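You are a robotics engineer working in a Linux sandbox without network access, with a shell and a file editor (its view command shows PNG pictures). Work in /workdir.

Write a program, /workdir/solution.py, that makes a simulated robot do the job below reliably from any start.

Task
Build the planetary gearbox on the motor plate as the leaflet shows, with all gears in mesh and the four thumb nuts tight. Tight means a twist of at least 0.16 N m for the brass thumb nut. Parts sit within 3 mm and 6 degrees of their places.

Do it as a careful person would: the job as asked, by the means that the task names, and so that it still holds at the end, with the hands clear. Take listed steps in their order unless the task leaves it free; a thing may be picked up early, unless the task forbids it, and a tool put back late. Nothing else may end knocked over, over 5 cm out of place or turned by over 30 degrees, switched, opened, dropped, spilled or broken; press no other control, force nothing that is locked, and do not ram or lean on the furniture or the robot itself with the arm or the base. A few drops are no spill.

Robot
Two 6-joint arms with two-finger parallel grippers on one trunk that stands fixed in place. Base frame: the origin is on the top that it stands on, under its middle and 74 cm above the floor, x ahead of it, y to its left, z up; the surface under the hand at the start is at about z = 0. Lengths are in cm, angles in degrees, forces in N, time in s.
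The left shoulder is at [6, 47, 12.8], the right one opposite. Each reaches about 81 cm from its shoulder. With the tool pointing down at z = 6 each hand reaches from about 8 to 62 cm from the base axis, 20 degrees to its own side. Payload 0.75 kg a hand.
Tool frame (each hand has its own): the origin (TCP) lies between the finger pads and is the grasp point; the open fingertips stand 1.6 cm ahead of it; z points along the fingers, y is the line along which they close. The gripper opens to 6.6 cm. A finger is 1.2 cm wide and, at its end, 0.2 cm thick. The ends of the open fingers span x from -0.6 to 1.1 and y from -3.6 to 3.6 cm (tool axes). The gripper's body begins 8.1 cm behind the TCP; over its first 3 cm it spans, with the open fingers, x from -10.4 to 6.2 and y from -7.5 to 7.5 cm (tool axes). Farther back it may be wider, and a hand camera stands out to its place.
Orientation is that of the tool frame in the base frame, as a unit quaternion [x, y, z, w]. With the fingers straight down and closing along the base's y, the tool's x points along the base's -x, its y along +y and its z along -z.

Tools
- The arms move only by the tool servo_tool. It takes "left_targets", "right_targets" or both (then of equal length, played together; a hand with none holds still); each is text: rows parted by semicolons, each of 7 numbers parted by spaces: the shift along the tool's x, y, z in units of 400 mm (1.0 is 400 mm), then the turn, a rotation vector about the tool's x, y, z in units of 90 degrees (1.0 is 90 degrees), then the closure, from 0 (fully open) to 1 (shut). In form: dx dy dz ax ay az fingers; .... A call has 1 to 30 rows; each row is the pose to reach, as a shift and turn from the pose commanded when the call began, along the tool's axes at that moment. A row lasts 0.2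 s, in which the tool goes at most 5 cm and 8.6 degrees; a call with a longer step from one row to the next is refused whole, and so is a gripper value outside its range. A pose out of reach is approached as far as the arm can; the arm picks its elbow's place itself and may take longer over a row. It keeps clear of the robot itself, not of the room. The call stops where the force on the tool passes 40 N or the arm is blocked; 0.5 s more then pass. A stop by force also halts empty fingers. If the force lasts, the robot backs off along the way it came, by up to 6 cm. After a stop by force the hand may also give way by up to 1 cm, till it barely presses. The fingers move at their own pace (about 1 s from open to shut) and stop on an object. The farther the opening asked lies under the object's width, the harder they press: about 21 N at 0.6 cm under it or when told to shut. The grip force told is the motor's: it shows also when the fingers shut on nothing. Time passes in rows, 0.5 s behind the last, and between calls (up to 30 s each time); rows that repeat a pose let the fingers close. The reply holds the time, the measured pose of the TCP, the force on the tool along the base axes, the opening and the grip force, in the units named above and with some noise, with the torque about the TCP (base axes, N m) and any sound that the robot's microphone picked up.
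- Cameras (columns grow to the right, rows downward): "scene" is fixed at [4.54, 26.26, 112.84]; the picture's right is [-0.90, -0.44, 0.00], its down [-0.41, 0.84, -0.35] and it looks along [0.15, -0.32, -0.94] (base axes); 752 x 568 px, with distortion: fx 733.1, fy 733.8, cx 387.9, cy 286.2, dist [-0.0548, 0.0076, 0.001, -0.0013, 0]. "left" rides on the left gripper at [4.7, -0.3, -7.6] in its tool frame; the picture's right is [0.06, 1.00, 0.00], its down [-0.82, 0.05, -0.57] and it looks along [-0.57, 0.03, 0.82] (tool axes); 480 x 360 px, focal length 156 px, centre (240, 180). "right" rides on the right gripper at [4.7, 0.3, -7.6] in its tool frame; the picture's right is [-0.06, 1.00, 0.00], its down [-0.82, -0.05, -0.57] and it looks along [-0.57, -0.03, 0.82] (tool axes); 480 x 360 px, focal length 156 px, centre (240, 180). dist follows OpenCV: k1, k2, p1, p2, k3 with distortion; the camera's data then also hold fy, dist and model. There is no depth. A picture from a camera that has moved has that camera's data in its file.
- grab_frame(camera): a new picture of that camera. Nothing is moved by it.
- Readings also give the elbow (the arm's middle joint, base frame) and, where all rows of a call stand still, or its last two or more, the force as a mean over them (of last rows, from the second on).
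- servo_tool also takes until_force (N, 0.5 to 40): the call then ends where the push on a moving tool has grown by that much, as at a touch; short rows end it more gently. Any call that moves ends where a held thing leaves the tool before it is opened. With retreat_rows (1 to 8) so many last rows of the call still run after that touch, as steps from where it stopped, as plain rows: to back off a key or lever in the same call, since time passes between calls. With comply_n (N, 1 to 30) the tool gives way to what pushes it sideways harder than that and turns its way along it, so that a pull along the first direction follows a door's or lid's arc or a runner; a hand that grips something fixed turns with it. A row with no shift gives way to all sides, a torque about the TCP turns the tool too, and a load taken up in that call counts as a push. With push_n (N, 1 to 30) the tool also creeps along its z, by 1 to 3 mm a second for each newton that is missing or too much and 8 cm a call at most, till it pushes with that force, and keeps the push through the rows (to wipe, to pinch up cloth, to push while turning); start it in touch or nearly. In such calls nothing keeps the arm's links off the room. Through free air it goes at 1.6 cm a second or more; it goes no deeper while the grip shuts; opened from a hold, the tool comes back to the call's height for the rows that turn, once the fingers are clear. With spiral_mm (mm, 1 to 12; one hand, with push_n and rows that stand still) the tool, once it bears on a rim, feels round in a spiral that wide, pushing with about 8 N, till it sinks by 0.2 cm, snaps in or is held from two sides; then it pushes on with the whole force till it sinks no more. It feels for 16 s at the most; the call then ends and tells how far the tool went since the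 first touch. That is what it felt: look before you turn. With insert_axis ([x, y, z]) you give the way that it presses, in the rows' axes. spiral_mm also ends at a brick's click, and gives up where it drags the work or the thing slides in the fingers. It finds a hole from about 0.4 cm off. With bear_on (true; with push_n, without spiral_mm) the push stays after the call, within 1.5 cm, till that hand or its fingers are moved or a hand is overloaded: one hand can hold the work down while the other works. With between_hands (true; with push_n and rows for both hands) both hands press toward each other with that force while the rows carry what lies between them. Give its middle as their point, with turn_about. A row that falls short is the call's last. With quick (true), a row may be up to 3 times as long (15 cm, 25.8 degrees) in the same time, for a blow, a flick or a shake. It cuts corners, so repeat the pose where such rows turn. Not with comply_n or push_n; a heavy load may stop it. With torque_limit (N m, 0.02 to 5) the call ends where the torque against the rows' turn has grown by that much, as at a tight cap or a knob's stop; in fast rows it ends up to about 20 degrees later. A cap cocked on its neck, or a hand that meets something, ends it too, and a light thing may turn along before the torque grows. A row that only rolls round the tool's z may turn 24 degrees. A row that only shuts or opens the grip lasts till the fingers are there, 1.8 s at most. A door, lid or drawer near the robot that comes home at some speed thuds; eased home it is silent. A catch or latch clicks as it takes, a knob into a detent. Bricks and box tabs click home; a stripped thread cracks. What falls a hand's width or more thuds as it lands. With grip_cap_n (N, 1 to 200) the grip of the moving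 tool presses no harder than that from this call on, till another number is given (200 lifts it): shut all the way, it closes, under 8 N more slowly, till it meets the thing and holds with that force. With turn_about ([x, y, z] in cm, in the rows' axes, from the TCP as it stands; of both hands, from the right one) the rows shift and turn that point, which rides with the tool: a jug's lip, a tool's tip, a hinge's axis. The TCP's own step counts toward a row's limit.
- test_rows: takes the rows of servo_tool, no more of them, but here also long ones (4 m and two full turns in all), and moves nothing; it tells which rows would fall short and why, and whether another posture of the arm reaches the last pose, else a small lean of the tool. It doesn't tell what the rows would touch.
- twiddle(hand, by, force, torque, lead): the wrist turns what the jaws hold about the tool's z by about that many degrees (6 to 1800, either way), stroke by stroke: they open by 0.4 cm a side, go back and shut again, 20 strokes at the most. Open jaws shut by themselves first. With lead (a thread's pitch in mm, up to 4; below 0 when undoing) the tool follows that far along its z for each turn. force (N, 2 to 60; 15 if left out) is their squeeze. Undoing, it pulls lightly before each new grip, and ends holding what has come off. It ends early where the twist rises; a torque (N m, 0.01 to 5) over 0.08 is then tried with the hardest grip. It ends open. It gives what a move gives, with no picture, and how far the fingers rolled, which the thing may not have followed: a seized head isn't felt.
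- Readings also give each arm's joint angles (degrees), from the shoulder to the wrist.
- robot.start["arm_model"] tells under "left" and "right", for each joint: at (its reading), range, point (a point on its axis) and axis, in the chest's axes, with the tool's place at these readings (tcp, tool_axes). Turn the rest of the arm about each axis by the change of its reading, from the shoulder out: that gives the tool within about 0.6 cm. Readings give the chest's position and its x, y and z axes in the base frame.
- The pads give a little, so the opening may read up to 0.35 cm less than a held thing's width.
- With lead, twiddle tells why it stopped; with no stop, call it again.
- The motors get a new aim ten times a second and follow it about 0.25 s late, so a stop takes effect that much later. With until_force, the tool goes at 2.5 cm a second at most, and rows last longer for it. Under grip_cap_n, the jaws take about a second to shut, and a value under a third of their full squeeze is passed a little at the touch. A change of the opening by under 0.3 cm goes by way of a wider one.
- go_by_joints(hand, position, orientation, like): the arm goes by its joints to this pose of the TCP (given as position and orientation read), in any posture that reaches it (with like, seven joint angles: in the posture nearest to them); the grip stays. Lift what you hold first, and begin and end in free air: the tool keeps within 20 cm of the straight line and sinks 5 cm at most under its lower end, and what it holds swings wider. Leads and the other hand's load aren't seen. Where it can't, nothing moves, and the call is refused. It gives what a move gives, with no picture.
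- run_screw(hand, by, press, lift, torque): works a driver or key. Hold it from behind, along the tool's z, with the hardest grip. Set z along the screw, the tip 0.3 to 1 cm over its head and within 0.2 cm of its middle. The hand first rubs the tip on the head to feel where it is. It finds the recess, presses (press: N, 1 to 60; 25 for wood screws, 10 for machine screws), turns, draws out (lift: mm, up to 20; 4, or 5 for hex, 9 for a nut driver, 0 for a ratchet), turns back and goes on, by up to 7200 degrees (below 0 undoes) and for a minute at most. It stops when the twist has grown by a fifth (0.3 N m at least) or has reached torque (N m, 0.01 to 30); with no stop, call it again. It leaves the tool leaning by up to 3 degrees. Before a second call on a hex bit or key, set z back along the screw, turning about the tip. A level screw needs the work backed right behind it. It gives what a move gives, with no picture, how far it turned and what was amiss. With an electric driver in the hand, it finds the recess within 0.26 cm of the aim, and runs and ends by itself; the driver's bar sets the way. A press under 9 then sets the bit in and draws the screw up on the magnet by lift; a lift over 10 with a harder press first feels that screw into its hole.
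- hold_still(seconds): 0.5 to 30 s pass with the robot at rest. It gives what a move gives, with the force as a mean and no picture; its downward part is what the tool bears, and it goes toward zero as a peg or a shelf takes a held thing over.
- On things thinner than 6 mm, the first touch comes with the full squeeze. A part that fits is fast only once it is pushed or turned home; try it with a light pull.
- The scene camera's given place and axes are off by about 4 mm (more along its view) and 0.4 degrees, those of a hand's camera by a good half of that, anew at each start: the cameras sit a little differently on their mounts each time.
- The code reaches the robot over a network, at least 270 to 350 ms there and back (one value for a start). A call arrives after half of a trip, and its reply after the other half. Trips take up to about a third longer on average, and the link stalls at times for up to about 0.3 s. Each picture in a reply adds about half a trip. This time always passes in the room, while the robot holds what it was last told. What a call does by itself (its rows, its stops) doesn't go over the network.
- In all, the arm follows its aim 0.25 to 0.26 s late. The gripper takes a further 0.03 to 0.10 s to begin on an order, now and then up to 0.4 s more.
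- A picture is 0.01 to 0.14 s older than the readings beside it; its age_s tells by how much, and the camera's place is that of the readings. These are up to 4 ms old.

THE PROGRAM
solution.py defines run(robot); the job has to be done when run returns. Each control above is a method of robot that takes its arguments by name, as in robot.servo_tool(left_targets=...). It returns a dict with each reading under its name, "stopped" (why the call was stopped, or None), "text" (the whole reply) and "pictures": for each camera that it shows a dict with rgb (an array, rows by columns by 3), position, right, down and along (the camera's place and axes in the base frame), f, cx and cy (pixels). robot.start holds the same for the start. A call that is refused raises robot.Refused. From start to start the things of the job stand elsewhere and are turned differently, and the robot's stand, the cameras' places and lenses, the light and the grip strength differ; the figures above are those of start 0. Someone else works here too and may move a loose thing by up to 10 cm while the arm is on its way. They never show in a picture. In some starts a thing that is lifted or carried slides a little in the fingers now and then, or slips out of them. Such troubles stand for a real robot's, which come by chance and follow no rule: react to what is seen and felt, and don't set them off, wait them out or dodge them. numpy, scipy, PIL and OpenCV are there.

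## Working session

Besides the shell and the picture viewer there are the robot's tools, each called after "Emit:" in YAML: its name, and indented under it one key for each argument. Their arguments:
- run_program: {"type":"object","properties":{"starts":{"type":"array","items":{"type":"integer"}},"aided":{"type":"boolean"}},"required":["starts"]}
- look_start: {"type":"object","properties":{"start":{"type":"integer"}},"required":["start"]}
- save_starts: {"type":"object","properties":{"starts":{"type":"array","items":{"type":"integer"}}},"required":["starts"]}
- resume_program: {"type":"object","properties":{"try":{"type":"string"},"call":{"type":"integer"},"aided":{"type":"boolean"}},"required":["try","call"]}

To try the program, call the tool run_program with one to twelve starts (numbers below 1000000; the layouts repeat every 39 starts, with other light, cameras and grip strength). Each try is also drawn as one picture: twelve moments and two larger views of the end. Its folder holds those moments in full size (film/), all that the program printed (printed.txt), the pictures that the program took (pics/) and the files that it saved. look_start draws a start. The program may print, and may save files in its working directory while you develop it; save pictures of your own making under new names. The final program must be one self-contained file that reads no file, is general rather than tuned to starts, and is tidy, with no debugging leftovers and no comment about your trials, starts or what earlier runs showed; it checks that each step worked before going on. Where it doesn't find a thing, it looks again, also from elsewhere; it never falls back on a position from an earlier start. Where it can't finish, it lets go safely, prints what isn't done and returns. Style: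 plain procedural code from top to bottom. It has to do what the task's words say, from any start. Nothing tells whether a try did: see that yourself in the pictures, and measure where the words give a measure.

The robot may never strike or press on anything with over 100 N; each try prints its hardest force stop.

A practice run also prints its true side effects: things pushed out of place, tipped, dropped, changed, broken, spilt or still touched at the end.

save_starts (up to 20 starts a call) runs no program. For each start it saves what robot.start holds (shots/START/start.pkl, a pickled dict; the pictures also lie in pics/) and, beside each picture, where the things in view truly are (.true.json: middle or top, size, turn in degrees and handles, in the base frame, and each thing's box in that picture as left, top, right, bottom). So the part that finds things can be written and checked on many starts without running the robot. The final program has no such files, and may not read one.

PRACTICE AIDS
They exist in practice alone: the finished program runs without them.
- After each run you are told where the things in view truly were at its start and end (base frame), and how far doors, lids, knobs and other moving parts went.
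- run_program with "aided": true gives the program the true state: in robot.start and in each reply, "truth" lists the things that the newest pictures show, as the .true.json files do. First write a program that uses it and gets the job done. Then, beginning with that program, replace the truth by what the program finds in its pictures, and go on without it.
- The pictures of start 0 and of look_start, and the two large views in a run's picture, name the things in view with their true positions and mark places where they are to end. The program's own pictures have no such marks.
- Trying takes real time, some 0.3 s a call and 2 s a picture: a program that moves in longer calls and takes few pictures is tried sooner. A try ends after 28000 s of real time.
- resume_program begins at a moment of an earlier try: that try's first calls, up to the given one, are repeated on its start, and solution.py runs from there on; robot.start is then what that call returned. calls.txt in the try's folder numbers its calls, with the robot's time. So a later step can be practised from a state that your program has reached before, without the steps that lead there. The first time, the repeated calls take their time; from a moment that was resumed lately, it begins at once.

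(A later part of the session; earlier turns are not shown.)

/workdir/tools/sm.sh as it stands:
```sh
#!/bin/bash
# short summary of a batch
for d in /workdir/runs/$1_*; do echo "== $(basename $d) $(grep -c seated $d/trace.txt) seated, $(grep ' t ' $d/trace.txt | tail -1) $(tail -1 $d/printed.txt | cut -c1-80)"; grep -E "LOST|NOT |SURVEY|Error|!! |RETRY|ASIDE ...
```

Emit:
run_program:
  starts: [57,64,68,87,71,73,83,94,79,53,66,81]
  aided: true

```text
start 57: the program ran to its end; ended at 1495 s after 778 calls; force stops 0; side effects: none; picture: runs/033_start57/film.png
truly, at the start (base frame, cm): sun gear middle [41.6, 5.8, 1.7], turned 1.0 degrees; planet bearing middle [19.5, -11.3, 0.6], turned 52.0 degrees; planet gear middle [17.9, -18.4, 1.2], turned 63.0 degrees; pin spacer middle [31.3, -20.7, 1.3], turned -137.0 degrees; planet bearing middle [6.7, -5.1, 0.6], turned -37.0 degrees; planet gear middle [16.8, 3.0, 1.2], turned 25.0 degrees; pin spacer middle [37.6, -24.1, 1.3], turned 113.0 degrees; planet bearing middle [14.8, -26.7, 0.6], turned -96.0 degrees; planet gear middle [42.6, -1.8, 1.2], turned 26.0 degrees; pin spacer middle [4.8, -9.3, 1.3], turned 120.0 degrees; planet bearing middle [30.8, -13.6, 0.6], turned -28.0 degrees; planet gear middle [41.0, -11.2, 1.2], turned -73.0 degrees; pin spacer middle [33.6, -30.5, 1.3], turned 144.0 degrees; ring gear middle [26.7, 21.8, 1.2], turned -151.0 degrees; cross brace middle [41.6, 48.3, 0.5], turned -162.0 degrees; brass thumb nut middle [12.8, 12.4, 0.9], turned 58.0 degrees
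truly, at the end (base frame, cm): sun gear middle [28.5, 5.0, 7.6], turned -47.0 degrees; planet gear middle [25.9, 2.4, 7.1], turned 56.0 degrees; planet gear middle [25.9, 7.6, 7.1], turned 8.0 degrees; planet gear middle [31.1, 7.6, 7.1], turned -63.0 degrees; planet gear middle [31.1, 2.4, 7.1], turned 25.0 degrees; ring gear middle [28.4, 5.0, 7.0], turned -172.0 degrees; cross brace middle [28.5, 5.0, 10.2], turned 135.0 degrees; brass thumb nut middle [35.7, 21.3, 1.1], turned 94.0 degrees; brass thumb nut middle [18.4, 50.1, 0.9], turned 9.0 degrees; brass thumb nut middle [31.1, 7.7, 11.5], turned 60.0 degrees; brass thumb nut middle [31.2, 2.4, 11.5], turned -21.0 degrees; clamp nut middle [22.0, -49.0, 8.4], turned -90.0 degrees; fan guard middle [22.0, -57.0, 6.2], turned -90.0 degrees; cooling fan middle [22.0, -57.0, 5.9], turned -90.0 degrees; fan deck middle [22.0, -57.0, 4.8], turned -90.0 degrees; clamp nut middle [22.0, -65.0, 8.4], turned -90.0 degrees
truly, parts that move: teal kit box right back ear turns from 90 (shut) to 0 (open) degrees: 0 at the start, 0 to 0 on the way, 0 at the end; teal kit box right lid wing turns from 90 (shut) to 0 (open) degrees: 0 at the start, 0 to 0 on the way, 0 at the end; teal kit box right side turns from 90 (shut) to 0 (open) degrees: 0 at the start, 0 to 0 on the way, 0 at the end; teal kit box lid turns from 90 (shut) to 0 (open) degrees: -0 at the start, -0 to -0 on the way, -0 at the end; teal kit box lid flap turns from 90 (shut) to 0 (open) degrees: 0 at the start, 0 to 0 on the way, 0 at the end
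Not fitted: 2 nut

start 64: the program ran to its end; ended at 1257 s after 608 calls; force stops 0; side effects: none; picture: runs/033_start64/film.png
truly, at the start (base frame, cm): sun gear middle [66.6, -27.2, 1.7], turned -92.0 degrees; planet bearing middle [42.0, -46.2, 0.6], turned 83.0 degrees; planet gear middle [20.8, 0.9, 1.2], turned 96.0 degrees; pin spacer middle [27.3, -20.8, 1.3], turned -174.0 degrees; planet bearing middle [19.6, -37.1, 0.6], turned 175.0 degrees; planet gear middle [21.1, -30.4, 1.2], turned 28.0 degrees; pin spacer middle [19.7, -15.8, 1.3], turned -10.0 degrees; planet bearing middle [39.9, -40.9, 0.6], turned 66.0 degrees; planet gear middle [39.1, -22.3, 1.2], turned 43.0 degrees; pin spacer middle [33.5, -31.1, 1.3], turned 17.0 degrees; planet bearing middle [12.4, -36.1, 0.6], turned 85.0 degrees; planet gear middle [32.2, -46.9, 1.2], turned -38.0 degrees; pin spacer middle [47.3, -29.0, 1.3], turned -62.0 degrees; ring gear middle [18.0, 13.7, 1.2], turned -170.0 degrees; cross brace middle [50.3, 28.8, 0.5], turned -12.0 degrees; brass thumb nut middle [46.1, 9.3, 0.9], turned -59.0 degrees
truly, at the end (base frame, cm): sun gear middle [33.5, -5.0, 7.6], turned 125.0 degrees; planet gear middle [36.1, -7.6, 7.1], turned -168.0 degrees; planet gear middle [30.9, -7.6, 7.1], turned 20.0 degrees; planet gear middle [36.1, -2.3, 7.1], turned 41.0 degrees; planet gear middle [30.8, -2.3, 7.1], turned 50.0 degrees; ring gear middle [33.5, -5.0, 7.0], turned -95.0 degrees; cross brace middle [33.5, -5.0, 10.2], turned -45.0 degrees; brass thumb nut middle [36.2, -2.3, 11.5], turned -89.0 degrees; brass thumb nut middle [30.8, -7.7, 11.5], turned -68.0 degrees; brass thumb nut middle [30.8, -2.3, 11.5], turned -144.0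 degrees; brass thumb nut middle [36.2, -7.7, 11.5], turned -21.0 degrees; clamp nut middle [27.0, -59.0, 8.4], turned -90.0 degrees; burnt stepper driver middle [23.5, -49.5, 1.2], turned -76.0 degrees; gear motor middle [23.5, 49.0, 0.9], turned -70.0 degrees; fan guard middle [27.0, -67.0, 6.2], turned -90.0 degrees; cooling fan middle [27.0, -67.0, 5.9], turned -90.0 degrees
The gearbox is built and its four nuts are tight.

start 68: the program ran to its end; ended at 1193 s after 595 calls; force stops 0; side effects: none; picture: runs/033_start68/film.png
truly, at the start (base frame, cm): sun gear middle [14.1, -23.5, 1.7], turned 65.0 degrees; planet bearing middle [19.4, -19.5, 0.6], turned 177.0 degrees; planet gear middle [46.8, -29.8, 1.2], turned 97.0 degrees; pin spacer middle [32.9, -44.6, 1.3], turned 0.0 degrees; planet bearing middle [9.7, -12.8, 0.6], turned -53.0 degrees; planet gear middle [43.2, -39.4, 1.2], turned 102.0 degrees; pin spacer middle [38.9, -33.9, 1.3], turned -32.0 degrees; planet bearing middle [18.9, -43.9, 0.6], turned -166.0 degrees; planet gear middle [22.1, -36.2, 1.2], turned -170.0 degrees; pin spacer middle [29.9, -24.5, 1.3], turned -21.0 degrees; planet bearing middle [46.8, -3.3, 0.6], turned 136.0 degrees; planet gear middle [30.7, -39.0, 1.2], turned -77.0 degrees; pin spacer middle [38.6, -29.1, 1.3], turned -116.0 degrees; ring gear middle [16.7, 27.0, 1.2], turned 0.0 degrees; cross brace middle [34.3, 20.3, 0.5], turned -64.0 degrees; brass thumb nut middle [14.2, 1.3, 0.9], turned -87.0 degrees
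truly, at the end (base frame, cm): sun gear middle [33.5, -10.0, 7.6], turned 77.0 degrees; planet gear middle [36.1, -12.6, 7.1], turned 24.0 degrees; planet gear middle [36.1, -7.3, 7.1], turned 135.0 degrees; planet gear middle [30.9, -7.3, 7.1], turned -78.0 degrees; planet gear middle [30.8, -12.6, 7.1], turned -48.0 degrees; ring gear middle [33.5, -9.9, 7.0], turned 44.0 degrees; cross brace middle [33.5, -10.0, 10.2], turned -45.0 degrees; brass thumb nut middle [30.9, -7.3, 11.5], turned -70.0 degrees; brass thumb nut middle [36.2, -12.6, 11.5], turned 154.0 degrees; brass thumb nut middle [36.2, -7.3, 11.5], turned 33.0 degrees; brass thumb nut middle [30.9, -12.6, 11.5], turned 127.0 degrees; clamp nut middle [27.0, -64.0, 8.4], turned -90.0 degrees; burnt stepper driver middle [23.5, -54.5, 1.2], turned -76.0 degrees; gear motor middle [23.5, 44.0, 0.9], turned -70.0 degrees; teal kit box right lid wing middle [30.7, 54.6, 0.2], turned to 0.0 degrees (shut 90.0, open 0.0); teal kit box right back ear middle [22.0, 53.6, 0.2], turned to 0.0 degrees (shut 90.0, open 0.0)
truly, parts that move: teal kit box right lid wing turns from 90 (shut) to 0 (open) degrees: 0 at the start, 0 to 0 on the way, 0 at the end; teal kit box right back ear turns from 90 (shut) to 0 (open) degrees: 0 at the start, 0 to 0 on the way, 0 at the end
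The gearbox is built and its four nuts are tight.

start 87: the program ran to its end; ended at 1488 s after 725 calls; force stops 0; side effects: none; picture: runs/033_start87/film.png
truly, at the start (base frame, cm): sun gear middle [47.4, -8.3, 1.7], turned -10.0 degrees; planet bearing middle [22.6, -7.7, 0.6], turned 107.0 degrees; planet gear middle [16.4, -12.1, 1.2], turned 117.0 degrees; pin spacer middle [37.5, -24.2, 1.3], turned 135.0 degrees; planet bearing middle [36.6, -38.6, 0.6], turned -54.0 degrees; planet gear middle [5.6, -20.5, 1.2], turned -110.0 degrees; pin spacer middle [15.8, 3.7, 1.3], turned -3.0 degrees; planet bearing middle [47.2, 1.7, 0.6], turned 178.0 degrees; planet gear middle [42.7, -16.2, 1.2], turned -89.0 degrees; pin spacer middle [41.6, -27.0, 1.3], turned 115.0 degrees; planet bearing middle [26.8, -17.0, 0.6], turned 98.0 degrees; planet gear middle [22.5, -29.5, 1.2], turned 122.0 degrees; pin spacer middle [33.4, -14.3, 1.3], turned -68.0 degrees; ring gear middle [17.4, 21.2, 1.2], turned 167.0 degrees; cross brace middle [42.6, 21.6, 0.5], turned -97.0 degrees; brass thumb nut middle [14.8, 37.0, 0.9], turned -46.0 degrees
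truly, at the end (base frame, cm): sun gear middle [33.5, 0.0, 7.6], turned 30.0 degrees; planet gear middle [30.9, 2.6, 7.1], turned 136.0 degrees; planet gear middle [36.1, -2.6, 7.1], turned 154.0 degrees; planet gear middle [36.0, 2.6, 7.1], turned -94.0 degrees; planet gear middle [30.9, -2.6, 7.1], turned 124.0 degrees; ring gear middle [33.3, 0.0, 7.0], turned 161.0 degrees; cross brace middle [33.5, 0.0, 10.2], turned -135.0 degrees; brass thumb nut middle [30.8, -2.6, 11.5], turned -85.0 degrees; brass thumb nut middle [36.2, 2.7, 11.5], turned 111.0 degrees; brass thumb nut middle [18.3, 3.0, 1.2], turned -88.0 degrees; brass thumb nut middle [30.8, 2.7, 11.5], turned -112.0 degrees; clamp nut middle [27.0, -54.0, 8.4], turned -90.0 degrees; fan guard middle [27.0, -62.0, 6.2], turned -90.0 degrees; cooling fan middle [27.0, -62.0, 5.9], turned -90.0 degrees; burnt stepper driver middle [23.5, -44.5, 1.2], turned -76.0 degrees; fan deck middle [27.0, -62.0, 4.8], turned -90.0 degrees
truly, parts that move: teal kit box right back ear turns from 90 (shut) to 0 (open) degrees: 0 at the start, 0 to 0 on the way, 0 at the end; teal kit box right lid wing turns from 90 (shut) to 0 (open) degrees: 0 at the start, 0 to 0 on the way, 0 at the end; teal kit box right side turns from 90 (shut) to 0 (open) degrees: 0 at the start, 0 to 0 on the way, 0 at the end; teal kit box lid turns from 90 (shut) to 0 (open) degrees: -0 at the start, -0 to -0 on the way, -0 at the end
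Not fitted: 1 nut

start 71: the program ran to its end; ended at 1312 s after 660 calls; force stops 0; side effects: none; picture: runs/033_start71/film.png
truly, at the start (base frame, cm): sun gear middle [25.9, -17.5, 1.7], turned 170.0 degrees; planet bearing middle [34.4, -22.8, 0.6], turned -170.0 degrees; planet gear middle [33.8, -7.4, 1.2], turned 15.0 degrees; pin spacer middle [23.3, -4.9, 1.3], turned -76.0 degrees; planet bearing middle [52.2, -15.3, 0.6], turned -171.0 degrees; planet gear middle [17.3, -3.6, 1.2], turned 75.0 degrees; pin spacer middle [34.6, -18.5, 1.3], turned 118.0 degrees; planet bearing middle [7.2, 12.8, 0.6], turned -74.0 degrees; planet gear middle [39.2, 0.3, 1.2], turned -178.0 degrees; pin spacer middle [45.1, 3.4, 1.3], turned 108.0 degrees; planet bearing middle [44.5, 10.2, 0.6], turned 77.0 degrees; planet gear middle [42.4, 16.3, 1.2], turned 80.0 degrees; pin spacer middle [17.1, 2.9, 1.3], turned -160.0 degrees; ring gear middle [20.7, 33.9, 1.2], turned -83.0 degrees; cross brace middle [38.7, 30.8, 0.5], turned -33.0 degrees; brass thumb nut middle [19.9, 49.2, 0.9], turned -134.0 degrees
truly, at the end (base frame, cm): sun gear middle [28.5, 10.0, 7.6], turned 178.0 degrees; planet gear middle [31.1, 12.6, 7.1], turned -32.0 degrees; planet gear middle [31.1, 7.4, 7.1], turned 117.0 degrees; planet gear middle [25.9, 7.4, 7.1], turned 85.0 degrees; pin spacer middle [25.9, 7.4, 8.4], turned 97.0 degrees; planet gear middle [25.8, 12.6, 7.1], turned 16.0 degrees; ring gear middle [28.4, 10.0, 7.0], turned -108.0 degrees; cross brace middle [28.5, 10.1, 10.2], turned -135.0 degrees; brass thumb nut middle [31.1, 12.7, 11.5], turned 169.0 degrees; brass thumb nut middle [31.1, 7.4, 11.5], turned 22.0 degrees; brass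 thumb nut middle [25.8, 7.4, 11.5], turned -174.0 degrees; brass thumb nut middle [25.8, 12.7, 11.5], turned -99.0 degrees; clamp nut middle [22.0, -44.0, 8.4], turned -90.0 degrees; fan guard middle [22.0, -52.0, 6.2], turned -90.0 degrees; cooling fan middle [22.0, -52.0, 5.9], turned -90.0 degrees; clamp nut middle [22.0, -60.0, 8.4], turned -90.0 degrees
The gearbox is built and its four nuts are tight.

start 73: the program ran to its end; ended at 1337 s after 705 calls; force stops 0; side effects: none; picture: runs/033_start73/film.png
truly, at the start (base frame, cm): sun gear middle [44.5, 7.2, 1.7], turned 67.0 degrees; planet bearing middle [39.4, -13.0, 0.6], turned -138.0 degrees; planet gear middle [40.8, -4.2, 1.2], turned 160.0 degrees; pin spacer middle [16.3, -5.5, 1.3], turned 60.0 degrees; planet bearing middle [16.7, -0.6, 0.6], turned 137.0 degrees; planet gear middle [6.5, -9.9, 1.2], turned 145.0 degrees; pin spacer middle [21.4, -17.5, 1.3], turned -10.0 degrees; planet bearing middle [41.6, 17.0, 0.6], turned 26.0 degrees; planet gear middle [30.7, -8.2, 1.2], turned -54.0 degrees; pin spacer middle [37.8, 9.3, 1.3], turned 147.0 degrees; planet bearing middle [24.2, -13.2, 0.6], turned -139.0 degrees; planet gear middle [33.8, -25.4, 1.2], turned 15.0 degrees; pin spacer middle [28.8, -1.7, 1.3], turned 134.0 degrees; ring gear middle [14.4, 29.7, 1.2], turned -31.0 degrees; cross brace middle [33.7, 27.2, 0.5], turned -7.0 degrees; brass thumb nut middle [18.8, 55.7, 0.9], turned -163.0 degrees
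truly, at the end (base frame, cm): sun gear middle [28.5, 10.0, 7.6], turned 109.0 degrees; planet gear middle [25.9, 12.6, 7.1], turned 162.0 degrees; planet gear middle [31.1, 7.4, 7.1], turned 103.0 degrees; planet gear middle [31.1, 12.6, 7.1], turned -88.0 degrees; planet gear middle [25.9, 7.4, 7.1], turned 34.0 degrees; ring gear middle [28.6, 10.0, 7.0], turned -68.0 degrees; cross brace middle [28.5, 10.0, 10.1], turned -45.0 degrees; brass thumb nut middle [31.2, 12.7, 11.5], turned 110.0 degrees; brass thumb nut middle [31.2, 7.3, 11.5], turned -160.0 degrees; brass thumb nut middle [25.8, 7.4, 11.5], turned 22.0 degrees; brass thumb nut middle [25.8, 12.7, 11.5], turned -175.0 degrees; clamp nut middle [22.0, -44.0, 8.4], turned -90.0 degrees; fan guard middle [22.0, -52.0, 6.2], turned -90.0 degrees; cooling fan middle [22.0, -52.0, 5.9], turned -90.0 degrees; clamp nut middle [22.0, -60.0, 8.4], turned -90.0 degrees; fan deck middle [22.0, -52.0, 4.8], turned -90.0 degrees
truly, parts that move: teal kit box right lid wing turns from 90 (shut) to 0 (open) degrees: 0 at the start, 0 to 0 on the way, 0 at the end; teal kit box right back ear turns from 90 (shut) to 0 (open) degrees: 0 at the start, 0 to 0 on the way, 0 at the end; teal kit box right side turns from 90 (shut) to 0 (open) degrees: 0 at the start, 0 to 0 on the way, 0 at the end; teal kit box lid turns from 90 (shut) to 0 (open) degrees: -0 at the start, -0 to -0 on the way, -0 at the end
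Not fitted: 1 nut

start 83: the program ran to its end; ended at 1312 s after 635 calls; force stops 0; side effects: none; picture: runs/033_start83/film.png
truly, at the start (base frame, cm): sun gear middle [35.4, -18.3, 1.7], turned -172.0 degrees; planet bearing middle [47.1, -11.3, 0.6], turned -115.0 degrees; planet gear middle [44.3, -36.1, 1.2], turned -99.0 degrees; pin spacer middle [25.4, -12.8, 1.3], turned -55.0 degrees; planet bearing middle [44.8, -27.5, 0.6], turned 134.0 degrees; planet gear middle [27.2, -22.3, 1.2], turned -1.0 degrees; pin spacer middle [36.7, -31.2, 1.3], turned 161.0 degrees; planet bearing middle [33.9, -35.9, 0.6], turned -59.0 degrees; planet gear middle [19.2, -12.5, 1.2], turned 118.0 degrees; pin spacer middle [48.8, -21.6, 1.3], turned 63.0 degrees; planet bearing middle [30.0, -29.7, 0.6], turned -64.0 degrees; planet gear middle [45.9, 2.5, 1.2], turned -118.0 degrees; pin spacer middle [47.0, -17.7, 1.3], turned 116.0 degrees; ring gear middle [22.5, 19.9, 1.2], turned -50.0 degrees; cross brace middle [39.4, 35.6, 0.5], turned -178.0 degrees; brass thumb nut middle [16.6, -0.4, 0.9], turned -172.0 degrees
truly, at the end (base frame, cm): sun gear middle [33.5, 0.0, 7.6], turned 166.0 degrees; planet gear middle [36.1, -2.6, 7.1], turned 24.0 degrees; planet gear middle [30.9, 2.6, 7.1], turned 44.0 degrees; pin spacer middle [30.8, -2.6, 8.4], turned -168.0 degrees; planet gear middle [30.9, -2.7, 7.1], turned 95.0 degrees; pin spacer middle [36.2, 2.6, 8.4], turned 17.0 degrees; planet gear middle [36.2, 2.6, 7.1], turned -167.0 degrees; pin spacer middle [30.8, 2.6, 8.4], turned 81.0 degrees; ring gear middle [33.5, -0.1, 7.0], turned -8.0 degrees; cross brace middle [33.5, 0.0, 10.2], turned 135.0 degrees; brass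 thumb nut middle [30.8, 2.7, 11.5], turned -39.0 degrees; brass thumb nut middle [30.8, -2.7, 11.5], turned 176.0 degrees; brass thumb nut middle [36.2, -2.7, 11.5], turned -118.0 degrees; brass thumb nut middle [36.2, 2.7, 11.5], turned 20.0 degrees; clamp nut middle [27.0, -54.0, 8.4], turned -90.0 degrees; fan guard middle [27.0, -62.0, 6.2], turned -90.0 degrees
The gearbox is built and its four nuts are tight.

start 94: the program ran to its end; ended at 1314 s after 692 calls; force stops 0; side effects: none; picture: runs/033_start94/film.png
truly, at the start (base frame, cm): sun gear middle [41.2, -15.2, 1.7], turned -149.0 degrees; planet bearing middle [28.3, -28.0, 0.6], turned 140.0 degrees; planet gear middle [15.8, -35.9, 1.2], turned -78.0 degrees; pin spacer middle [32.5, -24.7, 1.3], turned 100.0 degrees; planet bearing middle [50.2, -35.1, 0.6], turned 115.0 degrees; planet gear middle [11.3, -2.2, 1.2], turned 77.0 degrees; pin spacer middle [51.1, -15.1, 1.3], turned -59.0 degrees; planet bearing middle [31.0, -44.5, 0.6], turned 24.0 degrees; planet gear middle [47.8, -5.5, 1.2], turned -155.0 degrees; pin spacer middle [49.5, -30.8, 1.3], turned -18.0 degrees; planet bearing middle [6.6, -18.0, 0.6], turned -10.0 degrees; planet gear middle [22.3, -12.8, 1.2], turned -37.0 degrees; pin spacer middle [37.8, -40.9, 1.3], turned -18.0 degrees; ring gear middle [7.6, 28.7, 1.2], turned 12.0 degrees; cross brace middle [24.7, 16.5, 0.5], turned 66.0 degrees; brass thumb nut middle [16.4, 6.2, 0.9], turned 66.0 degrees
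truly, at the end (base frame, cm): sun gear middle [33.5, 0.0, 7.6], turned -123.0 degrees; planet gear middle [36.1, -2.6, 7.1], turned 37.0 degrees; planet gear middle [30.8, 2.6, 7.1], turned -141.0 degrees; planet gear middle [36.1, 2.6, 7.1], turned -151.0 degrees; planet gear middle [30.9, -2.6, 7.1], turned -34.0 degrees; ring gear middle [33.4, -0.1, 7.0], turned -2.0 degrees; cross brace middle [33.5, 0.0, 10.2], turned 45.0 degrees; brass thumb nut middle [30.8, 2.7, 11.5], turned 88.0 degrees; brass thumb nut middle [36.2, -2.6, 11.5], turned -63.0 degrees; brass thumb nut middle [30.8, -2.6, 11.5], turned -5.0 degrees; brass thumb nut middle [36.2, 2.7, 11.5], turned -46.0 degrees; clamp nut middle [27.0, -54.0, 8.4], turned -90.0 degrees; fan guard middle [27.0, -62.0, 6.2], turned -90.0 degrees; cooling fan middle [27.0, -62.0, 5.9], turned -90.0 degrees; burnt stepper driver middle [23.5, -44.5, 1.2], turned -76.0 degrees; fan deck middle [27.0, -62.0, 4.8], turned -90.0 degrees
The gearbox is built and its four nuts are tight.

start 79: the program ran to its end; ended at 1175 s after 587 calls; force stops 0; side effects: none; picture: runs/033_start79/film.png
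truly, at the start (base frame, cm): sun gear middle [21.4, -9.9, 1.7], turned -155.0 degrees; planet bearing middle [16.8, -21.9, 0.6], turned -16.0 degrees; planet gear middle [12.1, -5.4, 1.2], turned -129.0 degrees; pin spacer middle [40.5, -13.8, 1.3], turned 67.0 degrees; planet bearing middle [13.7, -34.3, 0.6], turned 51.0 degrees; planet gear middle [33.9, -13.7, 1.2], turned -102.0 degrees; pin spacer middle [50.7, -27.0, 1.3], turned -114.0 degrees; planet bearing middle [33.4, 15.3, 0.6], turned -48.0 degrees; planet gear middle [31.3, -35.8, 1.2], turned 122.0 degrees; pin spacer middle [47.1, -14.7, 1.3], turned 160.0 degrees; planet bearing middle [44.5, -25.7, 0.6], turned -63.0 degrees; planet gear middle [46.6, -3.4, 1.2], turned -66.0 degrees; pin spacer middle [55.4, -28.7, 1.3], turned 81.0 degrees; ring gear middle [17.9, 18.1, 1.2], turned -166.0 degrees; cross brace middle [44.2, 19.2, 0.5], turned 78.0 degrees; brass thumb nut middle [40.3, 32.4, 0.9], turned -24.0 degrees
truly, at the end (base frame, cm): sun gear middle [33.5, 0.0, 7.6], turned -138.0 degrees; planet gear middle [30.9, 2.7, 7.1], turned -115.0 degrees; planet gear middle [30.9, -2.6, 7.1], turned -103.0 degrees; planet gear middle [36.1, -2.6, 7.1], turned 88.0 degrees; planet gear middle [36.2, 2.7, 7.1], turned -42.0 degrees; ring gear middle [33.5, 0.1, 7.0], turned -112.0 degrees; cross brace middle [33.5, 0.1, 10.2], turned 45.0 degrees; brass thumb nut middle [36.2, 2.7, 11.5], turned -54.0 degrees; brass thumb nut middle [30.8, -2.6, 11.5], turned 93.0 degrees; brass thumb nut middle [36.2, -2.6, 11.5], turned -145.0 degrees; brass thumb nut middle [30.8, 2.7, 11.5], turned -83.0 degrees; clamp nut middle [27.0, -54.0, 8.4], turned -90.0 degrees; fan guard middle [27.0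, -62.0, 6.2], turned -90.0 degrees; cooling fan middle [27.0, -62.0, 5.9], turned -90.0 degrees; burnt stepper driver middle [23.5, -44.5, 1.2], turned -76.0 degrees; fan deck middle [27.0, -62.0, 4.8], turned -90.0 degrees
The gearbox is built and its four nuts are tight.

start 53: the program ran to its end; ended at 1205 s after 598 calls; force stops 0; side effects: none; picture: runs/033_start53/film.png
truly, at the start (base frame, cm): sun gear middle [29.4, -15.1, 1.7], turned -137.0 degrees; planet bearing middle [11.5, -29.6, 0.6], turned 154.0 degrees; planet gear middle [19.6, -17.9, 1.2], turned -122.0 degrees; pin spacer middle [16.8, -26.1, 1.3], turned -176.0 degrees; planet bearing middle [46.4, -33.4, 0.6], turned -105.0 degrees; planet gear middle [20.8, -35.8, 1.2], turned 98.0 degrees; pin spacer middle [28.8, -25.1, 1.3], turned 70.0 degrees; planet bearing middle [47.8, -20.1, 0.6], turned 147.0 degrees; planet gear middle [15.5, -2.8, 1.2], turned -134.0 degrees; pin spacer middle [44.9, -1.1, 1.3], turned -33.0 degrees; planet bearing middle [23.8, 4.6, 0.6], turned 99.0 degrees; planet gear middle [37.0, -15.1, 1.2], turned -104.0 degrees; pin spacer middle [31.7, -21.2, 1.3], turned 6.0 degrees; ring gear middle [21.0, 21.1, 1.2], turned 8.0 degrees; cross brace middle [40.8, 17.9, 0.5], turned -110.0 degrees; brass thumb nut middle [33.5, 28.5, 0.9], turned -101.0 degrees
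truly, at the end (base frame, cm): sun gear middle [33.5, 0.0, 7.6], turned -128.0 degrees; planet gear middle [36.1, -2.6, 7.1], turned -37.0 degrees; planet gear middle [36.1, 2.7, 7.1], turned -6.0 degrees; planet gear middle [30.9, 2.6, 7.1], turned -100.0 degrees; planet gear middle [30.9, -2.6, 7.1], turned -110.0 degrees; ring gear middle [33.4, 0.1, 7.0], turned -8.0 degrees; cross brace middle [33.5, 0.0, 10.2], turned -135.0 degrees; brass thumb nut middle [36.2, -2.7, 11.5], turned -154.0 degrees; brass thumb nut middle [30.8, -2.7, 11.5], turned 54.0 degrees; brass thumb nut middle [30.8, 2.7, 11.5], turned 113.0 degrees; brass thumb nut middle [36.2, 2.7, 11.5], turned 95.0 degrees; clamp nut middle [27.0, -54.0, 8.4], turned -90.0 degrees; fan guard middle [27.0, -62.0, 6.2], turned -90.0 degrees; cooling fan middle [27.0, -62.0, 5.9], turned -90.0 degrees; burnt stepper driver middle [23.5, -44.5, 1.2], turned -76.0 degrees; fan deck middle [27.0, -62.0, 4.8], turned -90.0 degrees
The gearbox is built and its four nuts are tight.

start 66: the program ran to its end; ended at 1173 s after 591 calls; force stops 0; side effects: none; picture: runs/033_start66/film.png
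truly, at the start (base frame, cm): sun gear middle [45.7, -0.6, 1.7], turned -19.0 degrees; planet bearing middle [27.2, -19.7, 0.6], turned -55.0 degrees; planet gear middle [38.9, -17.4, 1.2], turned -90.0 degrees; pin spacer middle [23.1, 1.9, 1.3], turned -68.0 degrees; planet bearing middle [45.0, 8.9, 0.6], turned 103.0 degrees; planet gear middle [18.5, 9.3, 1.2], turned -84.0 degrees; pin spacer middle [18.1, 0.4, 1.3], turned -64.0 degrees; planet bearing middle [15.7, -35.5, 0.6], turned -26.0 degrees; planet gear middle [9.2, -16.8, 1.2], turned 172.0 degrees; pin spacer middle [1.2, -15.2, 1.3], turned 107.0 degrees; planet bearing middle [50.3, 18.1, 0.6], turned -9.0 degrees; planet gear middle [41.4, -27.1, 1.2], turned 71.0 degrees; pin spacer middle [17.4, -19.2, 1.3], turned 67.0 degrees; ring gear middle [22.7, 23.5, 1.2], turned 29.0 degrees; cross brace middle [40.7, 23.6, 0.5], turned 125.0 degrees; brass thumb nut middle [53.2, 35.0, 0.9], turned -96.0 degrees
truly, at the end (base frame, cm): sun gear middle [33.5, 5.0, 7.6], turned 52.0 degrees; planet gear middle [36.1, 2.4, 7.1], turned -40.0 degrees; planet gear middle [30.9, 7.6, 7.1], turned -60.0 degrees; planet gear middle [36.1, 7.6, 7.1], turned 131.0 degrees; planet gear middle [30.8, 2.4, 7.1], turned 89.0 degrees; ring gear middle [33.4, 5.0, 7.0], turned 5.0 degrees; cross brace middle [33.5, 5.0, 10.2], turned 45.0 degrees; brass thumb nut middle [36.2, 7.7, 11.5], turned -113.0 degrees; brass thumb nut middle [30.8, 2.3, 11.5], turned -128.0 degrees; brass thumb nut middle [30.8, 7.7, 11.5], turned -151.0 degrees; brass thumb nut middle [36.2, 2.3, 11.5], turned 122.0 degrees; clamp nut middle [27.0, -49.0, 8.4], turned -90.0 degrees; fan guard middle [27.0, -57.0, 6.2], turned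 -90.0 degrees; cooling fan middle [27.0, -57.0, 5.9], turned -90.0 degrees; fan deck middle [27.0, -57.0, 4.8], turned -90.0 degrees; clamp nut middle [27.0, -65.0, 8.4], turned -90.0 degrees
The gearbox is built and its four nuts are tight.

start 81: the program ran to its end; ended at 1438 s after 700 calls; force stops 0; side effects: none; picture: runs/033_start81/film.png
truly, at the start (base frame, cm): sun gear middle [14.5, -9.7, 1.7], turned 154.0 degrees; planet bearing middle [23.4, -40.4, 0.6], turned 128.0 degrees; planet gear middle [19.2, 19.0, 1.2], turned -21.0 degrees; pin spacer middle [21.2, -11.0, 1.3], turned -40.0 degrees; planet bearing middle [57.9, -24.2, 0.6], turned 146.0 degrees; planet gear middle [10.1, 5.3, 1.2], turned -61.0 degrees; pin spacer middle [34.0, -23.1, 1.3], turned 74.0 degrees; planet bearing middle [23.9, -22.4, 0.6], turned -38.0 degrees; planet gear middle [-0.3, -19.2, 1.2], turned 115.0 degrees; pin spacer middle [38.9, -20.9, 1.3], turned -151.0 degrees; planet bearing middle [42.9, -25.0, 0.6], turned 166.0 degrees; planet gear middle [31.7, -16.0, 1.2], turned 92.0 degrees; pin spacer middle [6.7, -21.0, 1.3], turned -4.0 degrees; ring gear middle [24.1, 33.5, 1.2], turned 0.0 degrees; cross brace middle [41.0, 0.1, 0.5], turned -12.0 degrees; brass thumb nut middle [7.1, 33.9, 0.9], turned 50.0 degrees
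truly, at the end (base frame, cm): sun gear middle [28.5, 5.0, 7.6], turned 153.0 degrees; planet gear middle [31.1, 2.4, 7.1], turned -6.0 degrees; planet gear middle [31.1, 7.7, 7.1], turned -15.0 degrees; planet gear middle [25.8, 7.6, 7.1], turned 132.0 degrees; pin spacer middle [31.1, 7.6, 8.4], turned -131.0 degrees; planet gear middle [25.9, 2.4, 7.1], turned 82.0 degrees; ring gear middle [28.5, 5.1, 7.0], turned -34.0 degrees; cross brace middle [28.5, 5.0, 10.2], turned -45.0 degrees; brass thumb nut middle [25.8, 2.3, 11.5], turned 80.0 degrees; brass thumb nut middle [25.8, 7.7, 11.5], turned 12.0 degrees; brass thumb nut middle [31.2, 2.3, 11.5], turned 158.0 degrees; brass thumb nut middle [31.2, 7.7, 11.5], turned 126.0 degrees; clamp nut middle [22.0, -49.0, 8.4], turned -90.0 degrees; fan guard middle [22.0, -57.0, 6.2], turned -90.0 degrees; cooling fan middle [22.0, -57.0, 5.9], turned -90.0 degrees; fan deck middle [22.0, -57.0, 4.8], turned -90.0 degrees
truly, parts that move: teal kit box right side turns from 90 (shut) to 0 (open) degrees: 0 at the start, 0 to 0 on the way, 0 at the end; teal kit box lid turns from 90 (shut) to 0 (open) degrees: -0 at the start, -0 to -0 on the way, -0 at the end; teal kit box lid flap turns from 90 (shut) to 0 (open) degrees: 0 at the start, 0 to 0 on the way, 0 at the end; teal kit box back wall turns from 90 (shut) to 0 (open) degrees: -0 at the start, -0 to -0 on the way, -0 at the end; teal kit box right lid wing turns from 90 (shut) to 0 (open) degrees: 0 at the start, 0 to 0 on the way, 0 at the end; teal kit box right back ear turns from 90 (shut) to 0 (open) degrees: 0 at the start, 0 to 0 on the way, 0 at the end
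The gearbox is built and its four nuts are tight.
```

```bash
cd /workdir; tools/sm.sh 033 150 9
```

```text
== 033_start53 19 seated,  538 t 1062.6 The gearbox is built and its four nuts are tight.
 235    NOT THERE
 343    NOT HELD 0.0
== 033_start57 17 seated,  776 t 1487.6 Not fitted: 2 nut
  87 !!  stopped in row 8 (right hand): the held thing left the tool;  {}
  87 LOST bearing [ 19.2  -15.62  14.72] 0.0
 271    SLID [ 0.39 -1.21  0.04 -0.22  0.05 -0.05] 0.78
 388 !!  stopped in row 8 (left hand): the held thing left the tool;  {}
 388 LOST nut [20.93 16.32 13.53] 0.0
 513    NOT THERE
 520 SURVEY
 554    NOT THERE
 564 !!  None {'left hand out of reach, approached as far as the arm can': "row 3 (row 3: the arm would meet the robot's body; short by 0.3 cm and 0.0
== 033_start64 19 seated,  554 t 1119.7 The gearbox is built and its four nuts are tight.
 237    CAUGHT 3.34
== 033_start66 19 seated,  532 t 1036.9 The gearbox is built and its four nuts are tight.
 218    NOT THERE
== 033_start68 19 seated,  536 t 1051.0 The gearbox is built and its four nuts are tight.
== 033_start71 19 seated,  599 t 1169.6 The gearbox is built and its four nuts are tight.
 135    NOT THERE close
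 144    NOT THERE close
 224 ASIDE
 263    CAUGHT 3.31
 311    SLID [ 0.34 -1.03  0.02 -0.2   0.01 -0.11] 0.83
 604 !!  None {'left hand out of reach, approached as far as the arm can': "row 4 (row 4: the arm would meet the robot's body; short by 0.3 cm and 0.0
== 033_start73 19 seated,  705 t 1336.8 Not fitted: 1 nut
 168    NOT THERE
 229    CAUGHT 3.45
 258    NOT THERE close
 336    NOT THERE close
 339    NOT THERE
 408 !!  stopped in row 9 (left hand): the held thing left the tool;  {}
 408 LOST nut [36.58 31.59 11.37] 0.0
 599    RETRY nut False None 5.32
 602 LOST nut [26.05  7.66 13.53] 1.45
== 033_start79 19 seated,  533 t 1039.5 The gearbox is built and its four nuts are tight.
== 033_start81 19 seated,  643 t 1303.3 The gearbox is built and its four nuts are tight.
 536 SURVEY
 569 SURVEY
 600 SURVEY
== 033_start83 19 seated,  577 t 1173.0 The gearbox is built and its four nuts are tight.
 210    NOT THERE
 212    NOT THERE
 219 SURVEY
 273    NOT THERE close
 278    NOT THERE close
== 033_start87 18 seated,  723 t 1479.5 Not fitted: 1 nut
 475    NOT THERE close
 481    NOT THERE
 560 SURVEY
 598    NOT THERE close
 603    NOT THERE close
 608    NOT THERE close
 613    NOT THERE close
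 618    NOT THERE close
 624    NOT THERE
== 033_start94 24 seated,  634 t 1176.3 The gearbox is built and its four nuts are tight.
 134    RETRY bearing True None 0.01028871903287265
 146    RETRY bearing True None 0.05071182350383596
 261    NOT THERE close
 284    RETRY ring False None 0.27047753684338227
 299    RETRY ring False None 0.39261662649484075
 314    RETRY ring False None 0.34493741683224854
 317 ASIDE
```

```bash
cd /workdir && ls && wc -l src/*.py && cat mk.sh && cat exp/full.py && cat src/a_base.py
```

```text
__pycache__
cal2.pkl
exp
kin.pkl
kin2.pkl
loc20.pkl
loc28.pkl
mk.sh
mv.pkl
pics
plates.pkl
runs
seq28.pkl
shots
sight.pkl
solution.py
src
src_028
start0
tools
view
  190 src/a_base.py
  177 src/b_move.py
  177 src/c_sight.py
  100 src/d_parts.py
   44 src/devlib.py
  178 src/e_survey.py
  184 src/f_plan.py
  101 src/g_start.py
  393 src/h_job.py
   45 src/z_dev.py
 1589 total
#!/bin/bash
cd /workdir; cat src/[a-y]_*.py "$@" src/z_dev.py > solution.py; python -m py_compile solution.py

def main(robot):
    _run(robot)
"""Builds the planetary gearbox on the motor plate. Lengths are in cm, angles in radians."""
import cv2
import numpy as np
from scipy.spatial.transform import Rotation

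HANDS = ('left', 'right')
DEG = np.pi / 180
UP = np.array([0.0, 0.0, 1.0])

# The arm and its gripper.
UPPER_ARM, FOREARM, WRIST_TO_TCP, ELBOW_BEND = 30.59, 30.0, 19.973, 11.31 * DEG
FOOT_RADIUS, FOOT_TOP = 11.3, 8.9  # the robot keeps its hands out of this space round each arm's foot
FULL_OPENING = 6.6
TIP = 1.58
FINGER_EDGES = np.array([[[0.788, 0.117, 1.819], [1.899, 2.462, -3.686]],
                         [[-2.987, 0.795, -6.238], [-0.311, 0.054, 1.041]]])
FINGER_CORNERS = np.array([[0.86, 0.0, 1.6], [-0.15, 0.0, 1.6], [0.86, 0.22, 1.6], [2.0, 2.5, -3.8],
                           [1.9, 0.6, -3.8], [-2.8, 0.7, -5.6], [-2.4, 0.9, -7.0], [-2.4, 2.5, -7.0]])
FINGER_BOSS = np.array([[2.05 + 0.95 * np.cos(a), y, -5.0 + 0.95 * np.sin(a)]
                        for a in np.arange(8) * np.pi / 4 for y in (0.7, 2.6)]
                       + [[x, y, z] for x, z in ((2.0, -6.8), (-2.4, -7.0), (-2.6, -5.6)) for y in (0.8, 2.6)])

# The motor plate on its board; the pins' top is measured from the plate.
PLATE_HALF, PLATE_THICK, PLATE_TOP, BOARD_HALF = 7.46, 0.47, 5.75, (7.8, 9.6)
ORBIT, PIN_TOP, TOOTH_TOP = 3.75, 5.66, 1.2

# The parts, in the leaflet's order. profile: radii and heights; filled: the share of its outline that has its colour;
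# grip: the fingertips' height, the place along the pads, the width; entry and seat: heights of its foot over the plate.
PARTS = {
    'sun': dict(count=1, height=3.3, profile=[(1.7, 0), (1.7, 1.2), (0.94, 3.3)], filled=(0.3, 2),
                grip=(1.8, 0.3, 1.9), entry=2.25, seat=0.17, teeth=12, pitch_radius=1.5),
    'bearing': dict(count=4, height=1.1, profile=[(1.1, 0), (1.1, 1.1)], filled=(0.2, 2),
                    grip=(0.2, 0.3, 2.2), entry=PIN_TOP, seat=0.22),
    'planet': dict(count=4, height=2.3, profile=[(2.45, 0), (2.45, 1.2), (1.48, 2.3)], filled=(0.3, 2),
                   grip=(1.42, 0.3, 3.0), entry=1.35, seat=0.22, teeth=18, pitch_radius=2.25),
    'ring': dict(count=1, height=2.4, profile=[(7.15, 0), (7.15, 2.4)], filled=(0.1, 0.7),
                 grip=(1.62, 0.3, 0.85), entry=1.35, seat=0.0, teeth=48, pitch_radius=6.0),
    'spacer': dict(count=4, height=2.6, profile=[(0.65, 0), (0.65, 2.6)], filled=(0.3, 2),
                   grip=(1.5, 0.3, 1.3), entry=PIN_TOP, seat=1.32),
    'brace': dict(count=1, height=1.0, profile=[(4.3, 0), (4.3, 1.0)], filled=(0.2, 0.8),
                  grip=(0.2, 0.35, 3.45), entry=PIN_TOP, seat=3.9),
    'nut': dict(count=4, height=1.7, profile=[(0.8, 0), (1.2, 0.72), (1.2, 1.7)], filled=(0.2, 2),
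                grip=(0.7, 0.1, 2.35), entry=PIN_TOP, seat=4.92)}
RING_WALL = 6.72

ARM = {hand: {} for hand in HANDS}
JOB = {}


# ---------------------------------------------------------------- geometry

def rot_y(angle):
    c, s = np.cos(angle), np.sin(angle)
    return np.array([[c, 0, s], [0, 1, 0], [-s, 0, c]])


def rot_z(angle):
    c, s = np.cos(angle), np.sin(angle)
    return np.array([[c, -s, 0], [s, c, 0], [0, 0, 1]])


def pose(rotation, position):
    out = np.eye(4)
    out[:3, :3], out[:3, 3] = rotation, position
    return out


def invert(frame):
    return pose(frame[:3, :3].T, -frame[:3, :3].T @ frame[:3, 3])


def apply(frame, points):
    return np.asarray(points, float) @ frame[:3, :3].T + frame[:3, 3]


def twist(six):
    """The pose given by a rotation vector and a shift."""
    return pose(cv2.Rodrigues(np.array(six[:3], float))[0], six[3:])


def untwist(frame):
    m = frame[:3, :3]
    axis = np.array([m[2, 1] - m[1, 2], m[0, 2] - m[2, 0], m[1, 0] - m[0, 1]]) / 2
    sine = np.sqrt(axis @ axis) + 1e-12
    return np.concatenate([axis * np.arctan2(sine, (m.trace() - 1) / 2) / sine, frame[:3, 3]])


def wrap(angle, period=2 * np.pi):
    return (angle + period / 2) % period - period / 2


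def polar(radius, angle, z=0.0):
    return np.stack(np.broadcast_arrays(radius * np.cos(angle), radius * np.sin(angle), z), -1)


def facing(yaw, lean=0.0):
    """Fingers down, the camera looking toward yaw, the fingertips swung ahead by lean."""
    return rot_z(yaw) @ rot_y(np.pi - lean)


def solve(residuals, x, rounds):
    """Gauss-Newton steps; gives the solution and its information matrix."""
    for _ in range(rounds):
        r = residuals(x)
        slopes = np.stack([(residuals(x + step) - r) / 1e-5 for step in np.eye(len(x)) * 1e-5], 1)
        information = slopes.T @ slopes
        x = x - np.linalg.solve(information, slopes.T @ r)
    return x, information


# ---------------------------------------------------------------- the arm's model

def forward(hand, q):
    base = rot_z(q[0])
    forearm = base @ rot_y(q[1] + q[2])
    tool = forearm @ rot_z(q[3]) @ rot_y(q[4]) @ rot_z(q[5])
    elbow = ARM[hand]['shoulder'] + UPPER_ARM * base @ rot_y(q[1] + ELBOW_BEND)[:, 2]
    return pose(tool, elbow + FOREARM * forearm[:, 2] + WRIST_TO_TCP * tool[:, 2])


def inverse(hand, tool):
    """Joint angles with the elbow up; a pose out of reach gives the stretched arm."""
    wrist = tool[:3, 3] - WRIST_TO_TCP * tool[:3, 2] - ARM[hand]['shoulder']
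    span = np.clip(np.linalg.norm(wrist), 1, UPPER_ARM + FOREARM - 1e-6)
    heading, slope = np.arctan2(wrist[1], wrist[0]), np.arctan2(np.hypot(*wrist[:2]), wrist[2])
    upper = slope - np.arccos((UPPER_ARM ** 2 + span ** 2 - FOREARM ** 2) / (2 * UPPER_ARM * span)) - ELBOW_BEND
    fore = slope + np.arccos((FOREARM ** 2 + span ** 2 - UPPER_ARM ** 2) / (2 * FOREARM * span))
    m = (rot_z(heading) @ rot_y(fore)).T @ tool[:3, :3]
    return np.array([heading, upper, fore - upper, np.arctan2(m[1, 2], m[0, 2]),
                     np.arccos(np.clip(m[2, 2], -1, 1)), np.arctan2(m[2, 1], -m[2, 0])])


# An arm's errors: six joint offsets, four sags under weight, the stand's tilt and shift, the camera's seat.
ERROR_SPREAD = np.r_[[2.5 * DEG] * 6, [0.2 * DEG] * 4, [0.3 * DEG] * 2, [0.15] * 2, [0.15 * DEG] * 3, [0.06] * 3]


def joint_errors(q, errors):
    upper, fore = np.sin(q[1] + ELBOW_BEND), np.sin(q[1] + q[2])
    roll = -fore * np.sin(q[3]) * np.sin(q[4])
    pitch = fore * np.cos(q[3]) * np.cos(q[4]) + np.cos(q[1] + q[2]) * np.sin(q[4])
    return errors[:6] + np.r_[0, errors[6:10] * [upper + 0.6 * fore, fore, roll, pitch], 0]


def stand(hand, errors):
    tilt, shoulder = twist(np.r_[errors[10:12], 0, errors[12:14], 0]), ARM[hand]['shoulder']
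    tilt[:3, 3] += shoulder - tilt[:3, :3] @ shoulder
    return tilt


def true_tool(hand, q, errors=None):
    """Where the tool really is when its joints read q."""
    errors = ARM[hand]['errors'] if errors is None else errors
    return stand(hand, errors) @ forward(hand, q + joint_errors(q, errors))


def joints_for(hand, tool):
    """The joint readings at which the tool really has this pose."""
    errors = ARM[hand]['errors']
    q = inverse(hand, invert(stand(hand, errors)) @ tool)
    return q - joint_errors(q - errors[:6], errors)


def camera_mount(hand, errors=None):
    errors = ARM[hand]['errors'] if errors is None else errors
    return ARM[hand]['mount'] @ twist(errors[14:])


def read_pose(reply, hand):
    return pose(Rotation.from_quat(reply[hand + '_orientation']).as_matrix(), reply[hand + '_position'])


def given_camera(picture):
    axes = np.stack([picture['right'], picture['down'], picture['along']], 1)
    return pose(Rotation.from_matrix(axes).as_matrix(), picture['position'])


def set_up(robot):
    JOB.update(robot=robot, sightings=[], plate=None, wood={}, parts=[], built=[], placers=[], room=None, busy=None, surveys=0)
    for hand, arm in ARM.items():
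        side = -1 if hand == 'left' else 1
        arm['shoulder'] = np.add(robot.start['arm_model'][hand]['point'][1], robot.start['chest position'])
        arm['errors'] = np.zeros(len(ERROR_SPREAD))
        arm['drawn mount'] = pose(rot_z(side * 3.45 * DEG), 0) @ pose(rot_y(-35 * DEG) @ rot_z(90 * DEG), [4.708, 0, -7.6])
        arm['mount'] = arm['drawn mount']
        arm['command'] = read_pose(robot.start, hand)
        arm['q'] = inverse(hand, arm['command'])
        arm['closure'], arm['held'], arm['sure'] = 0.0, None, False
        arm['width'] = robot.start[hand + '_grip_width']
        arm['camera shift'] = (given_camera(robot.start['pictures'][hand]) - arm['command'] @ arm['mount'])[:3, 3] * [1, 1, 0]
```

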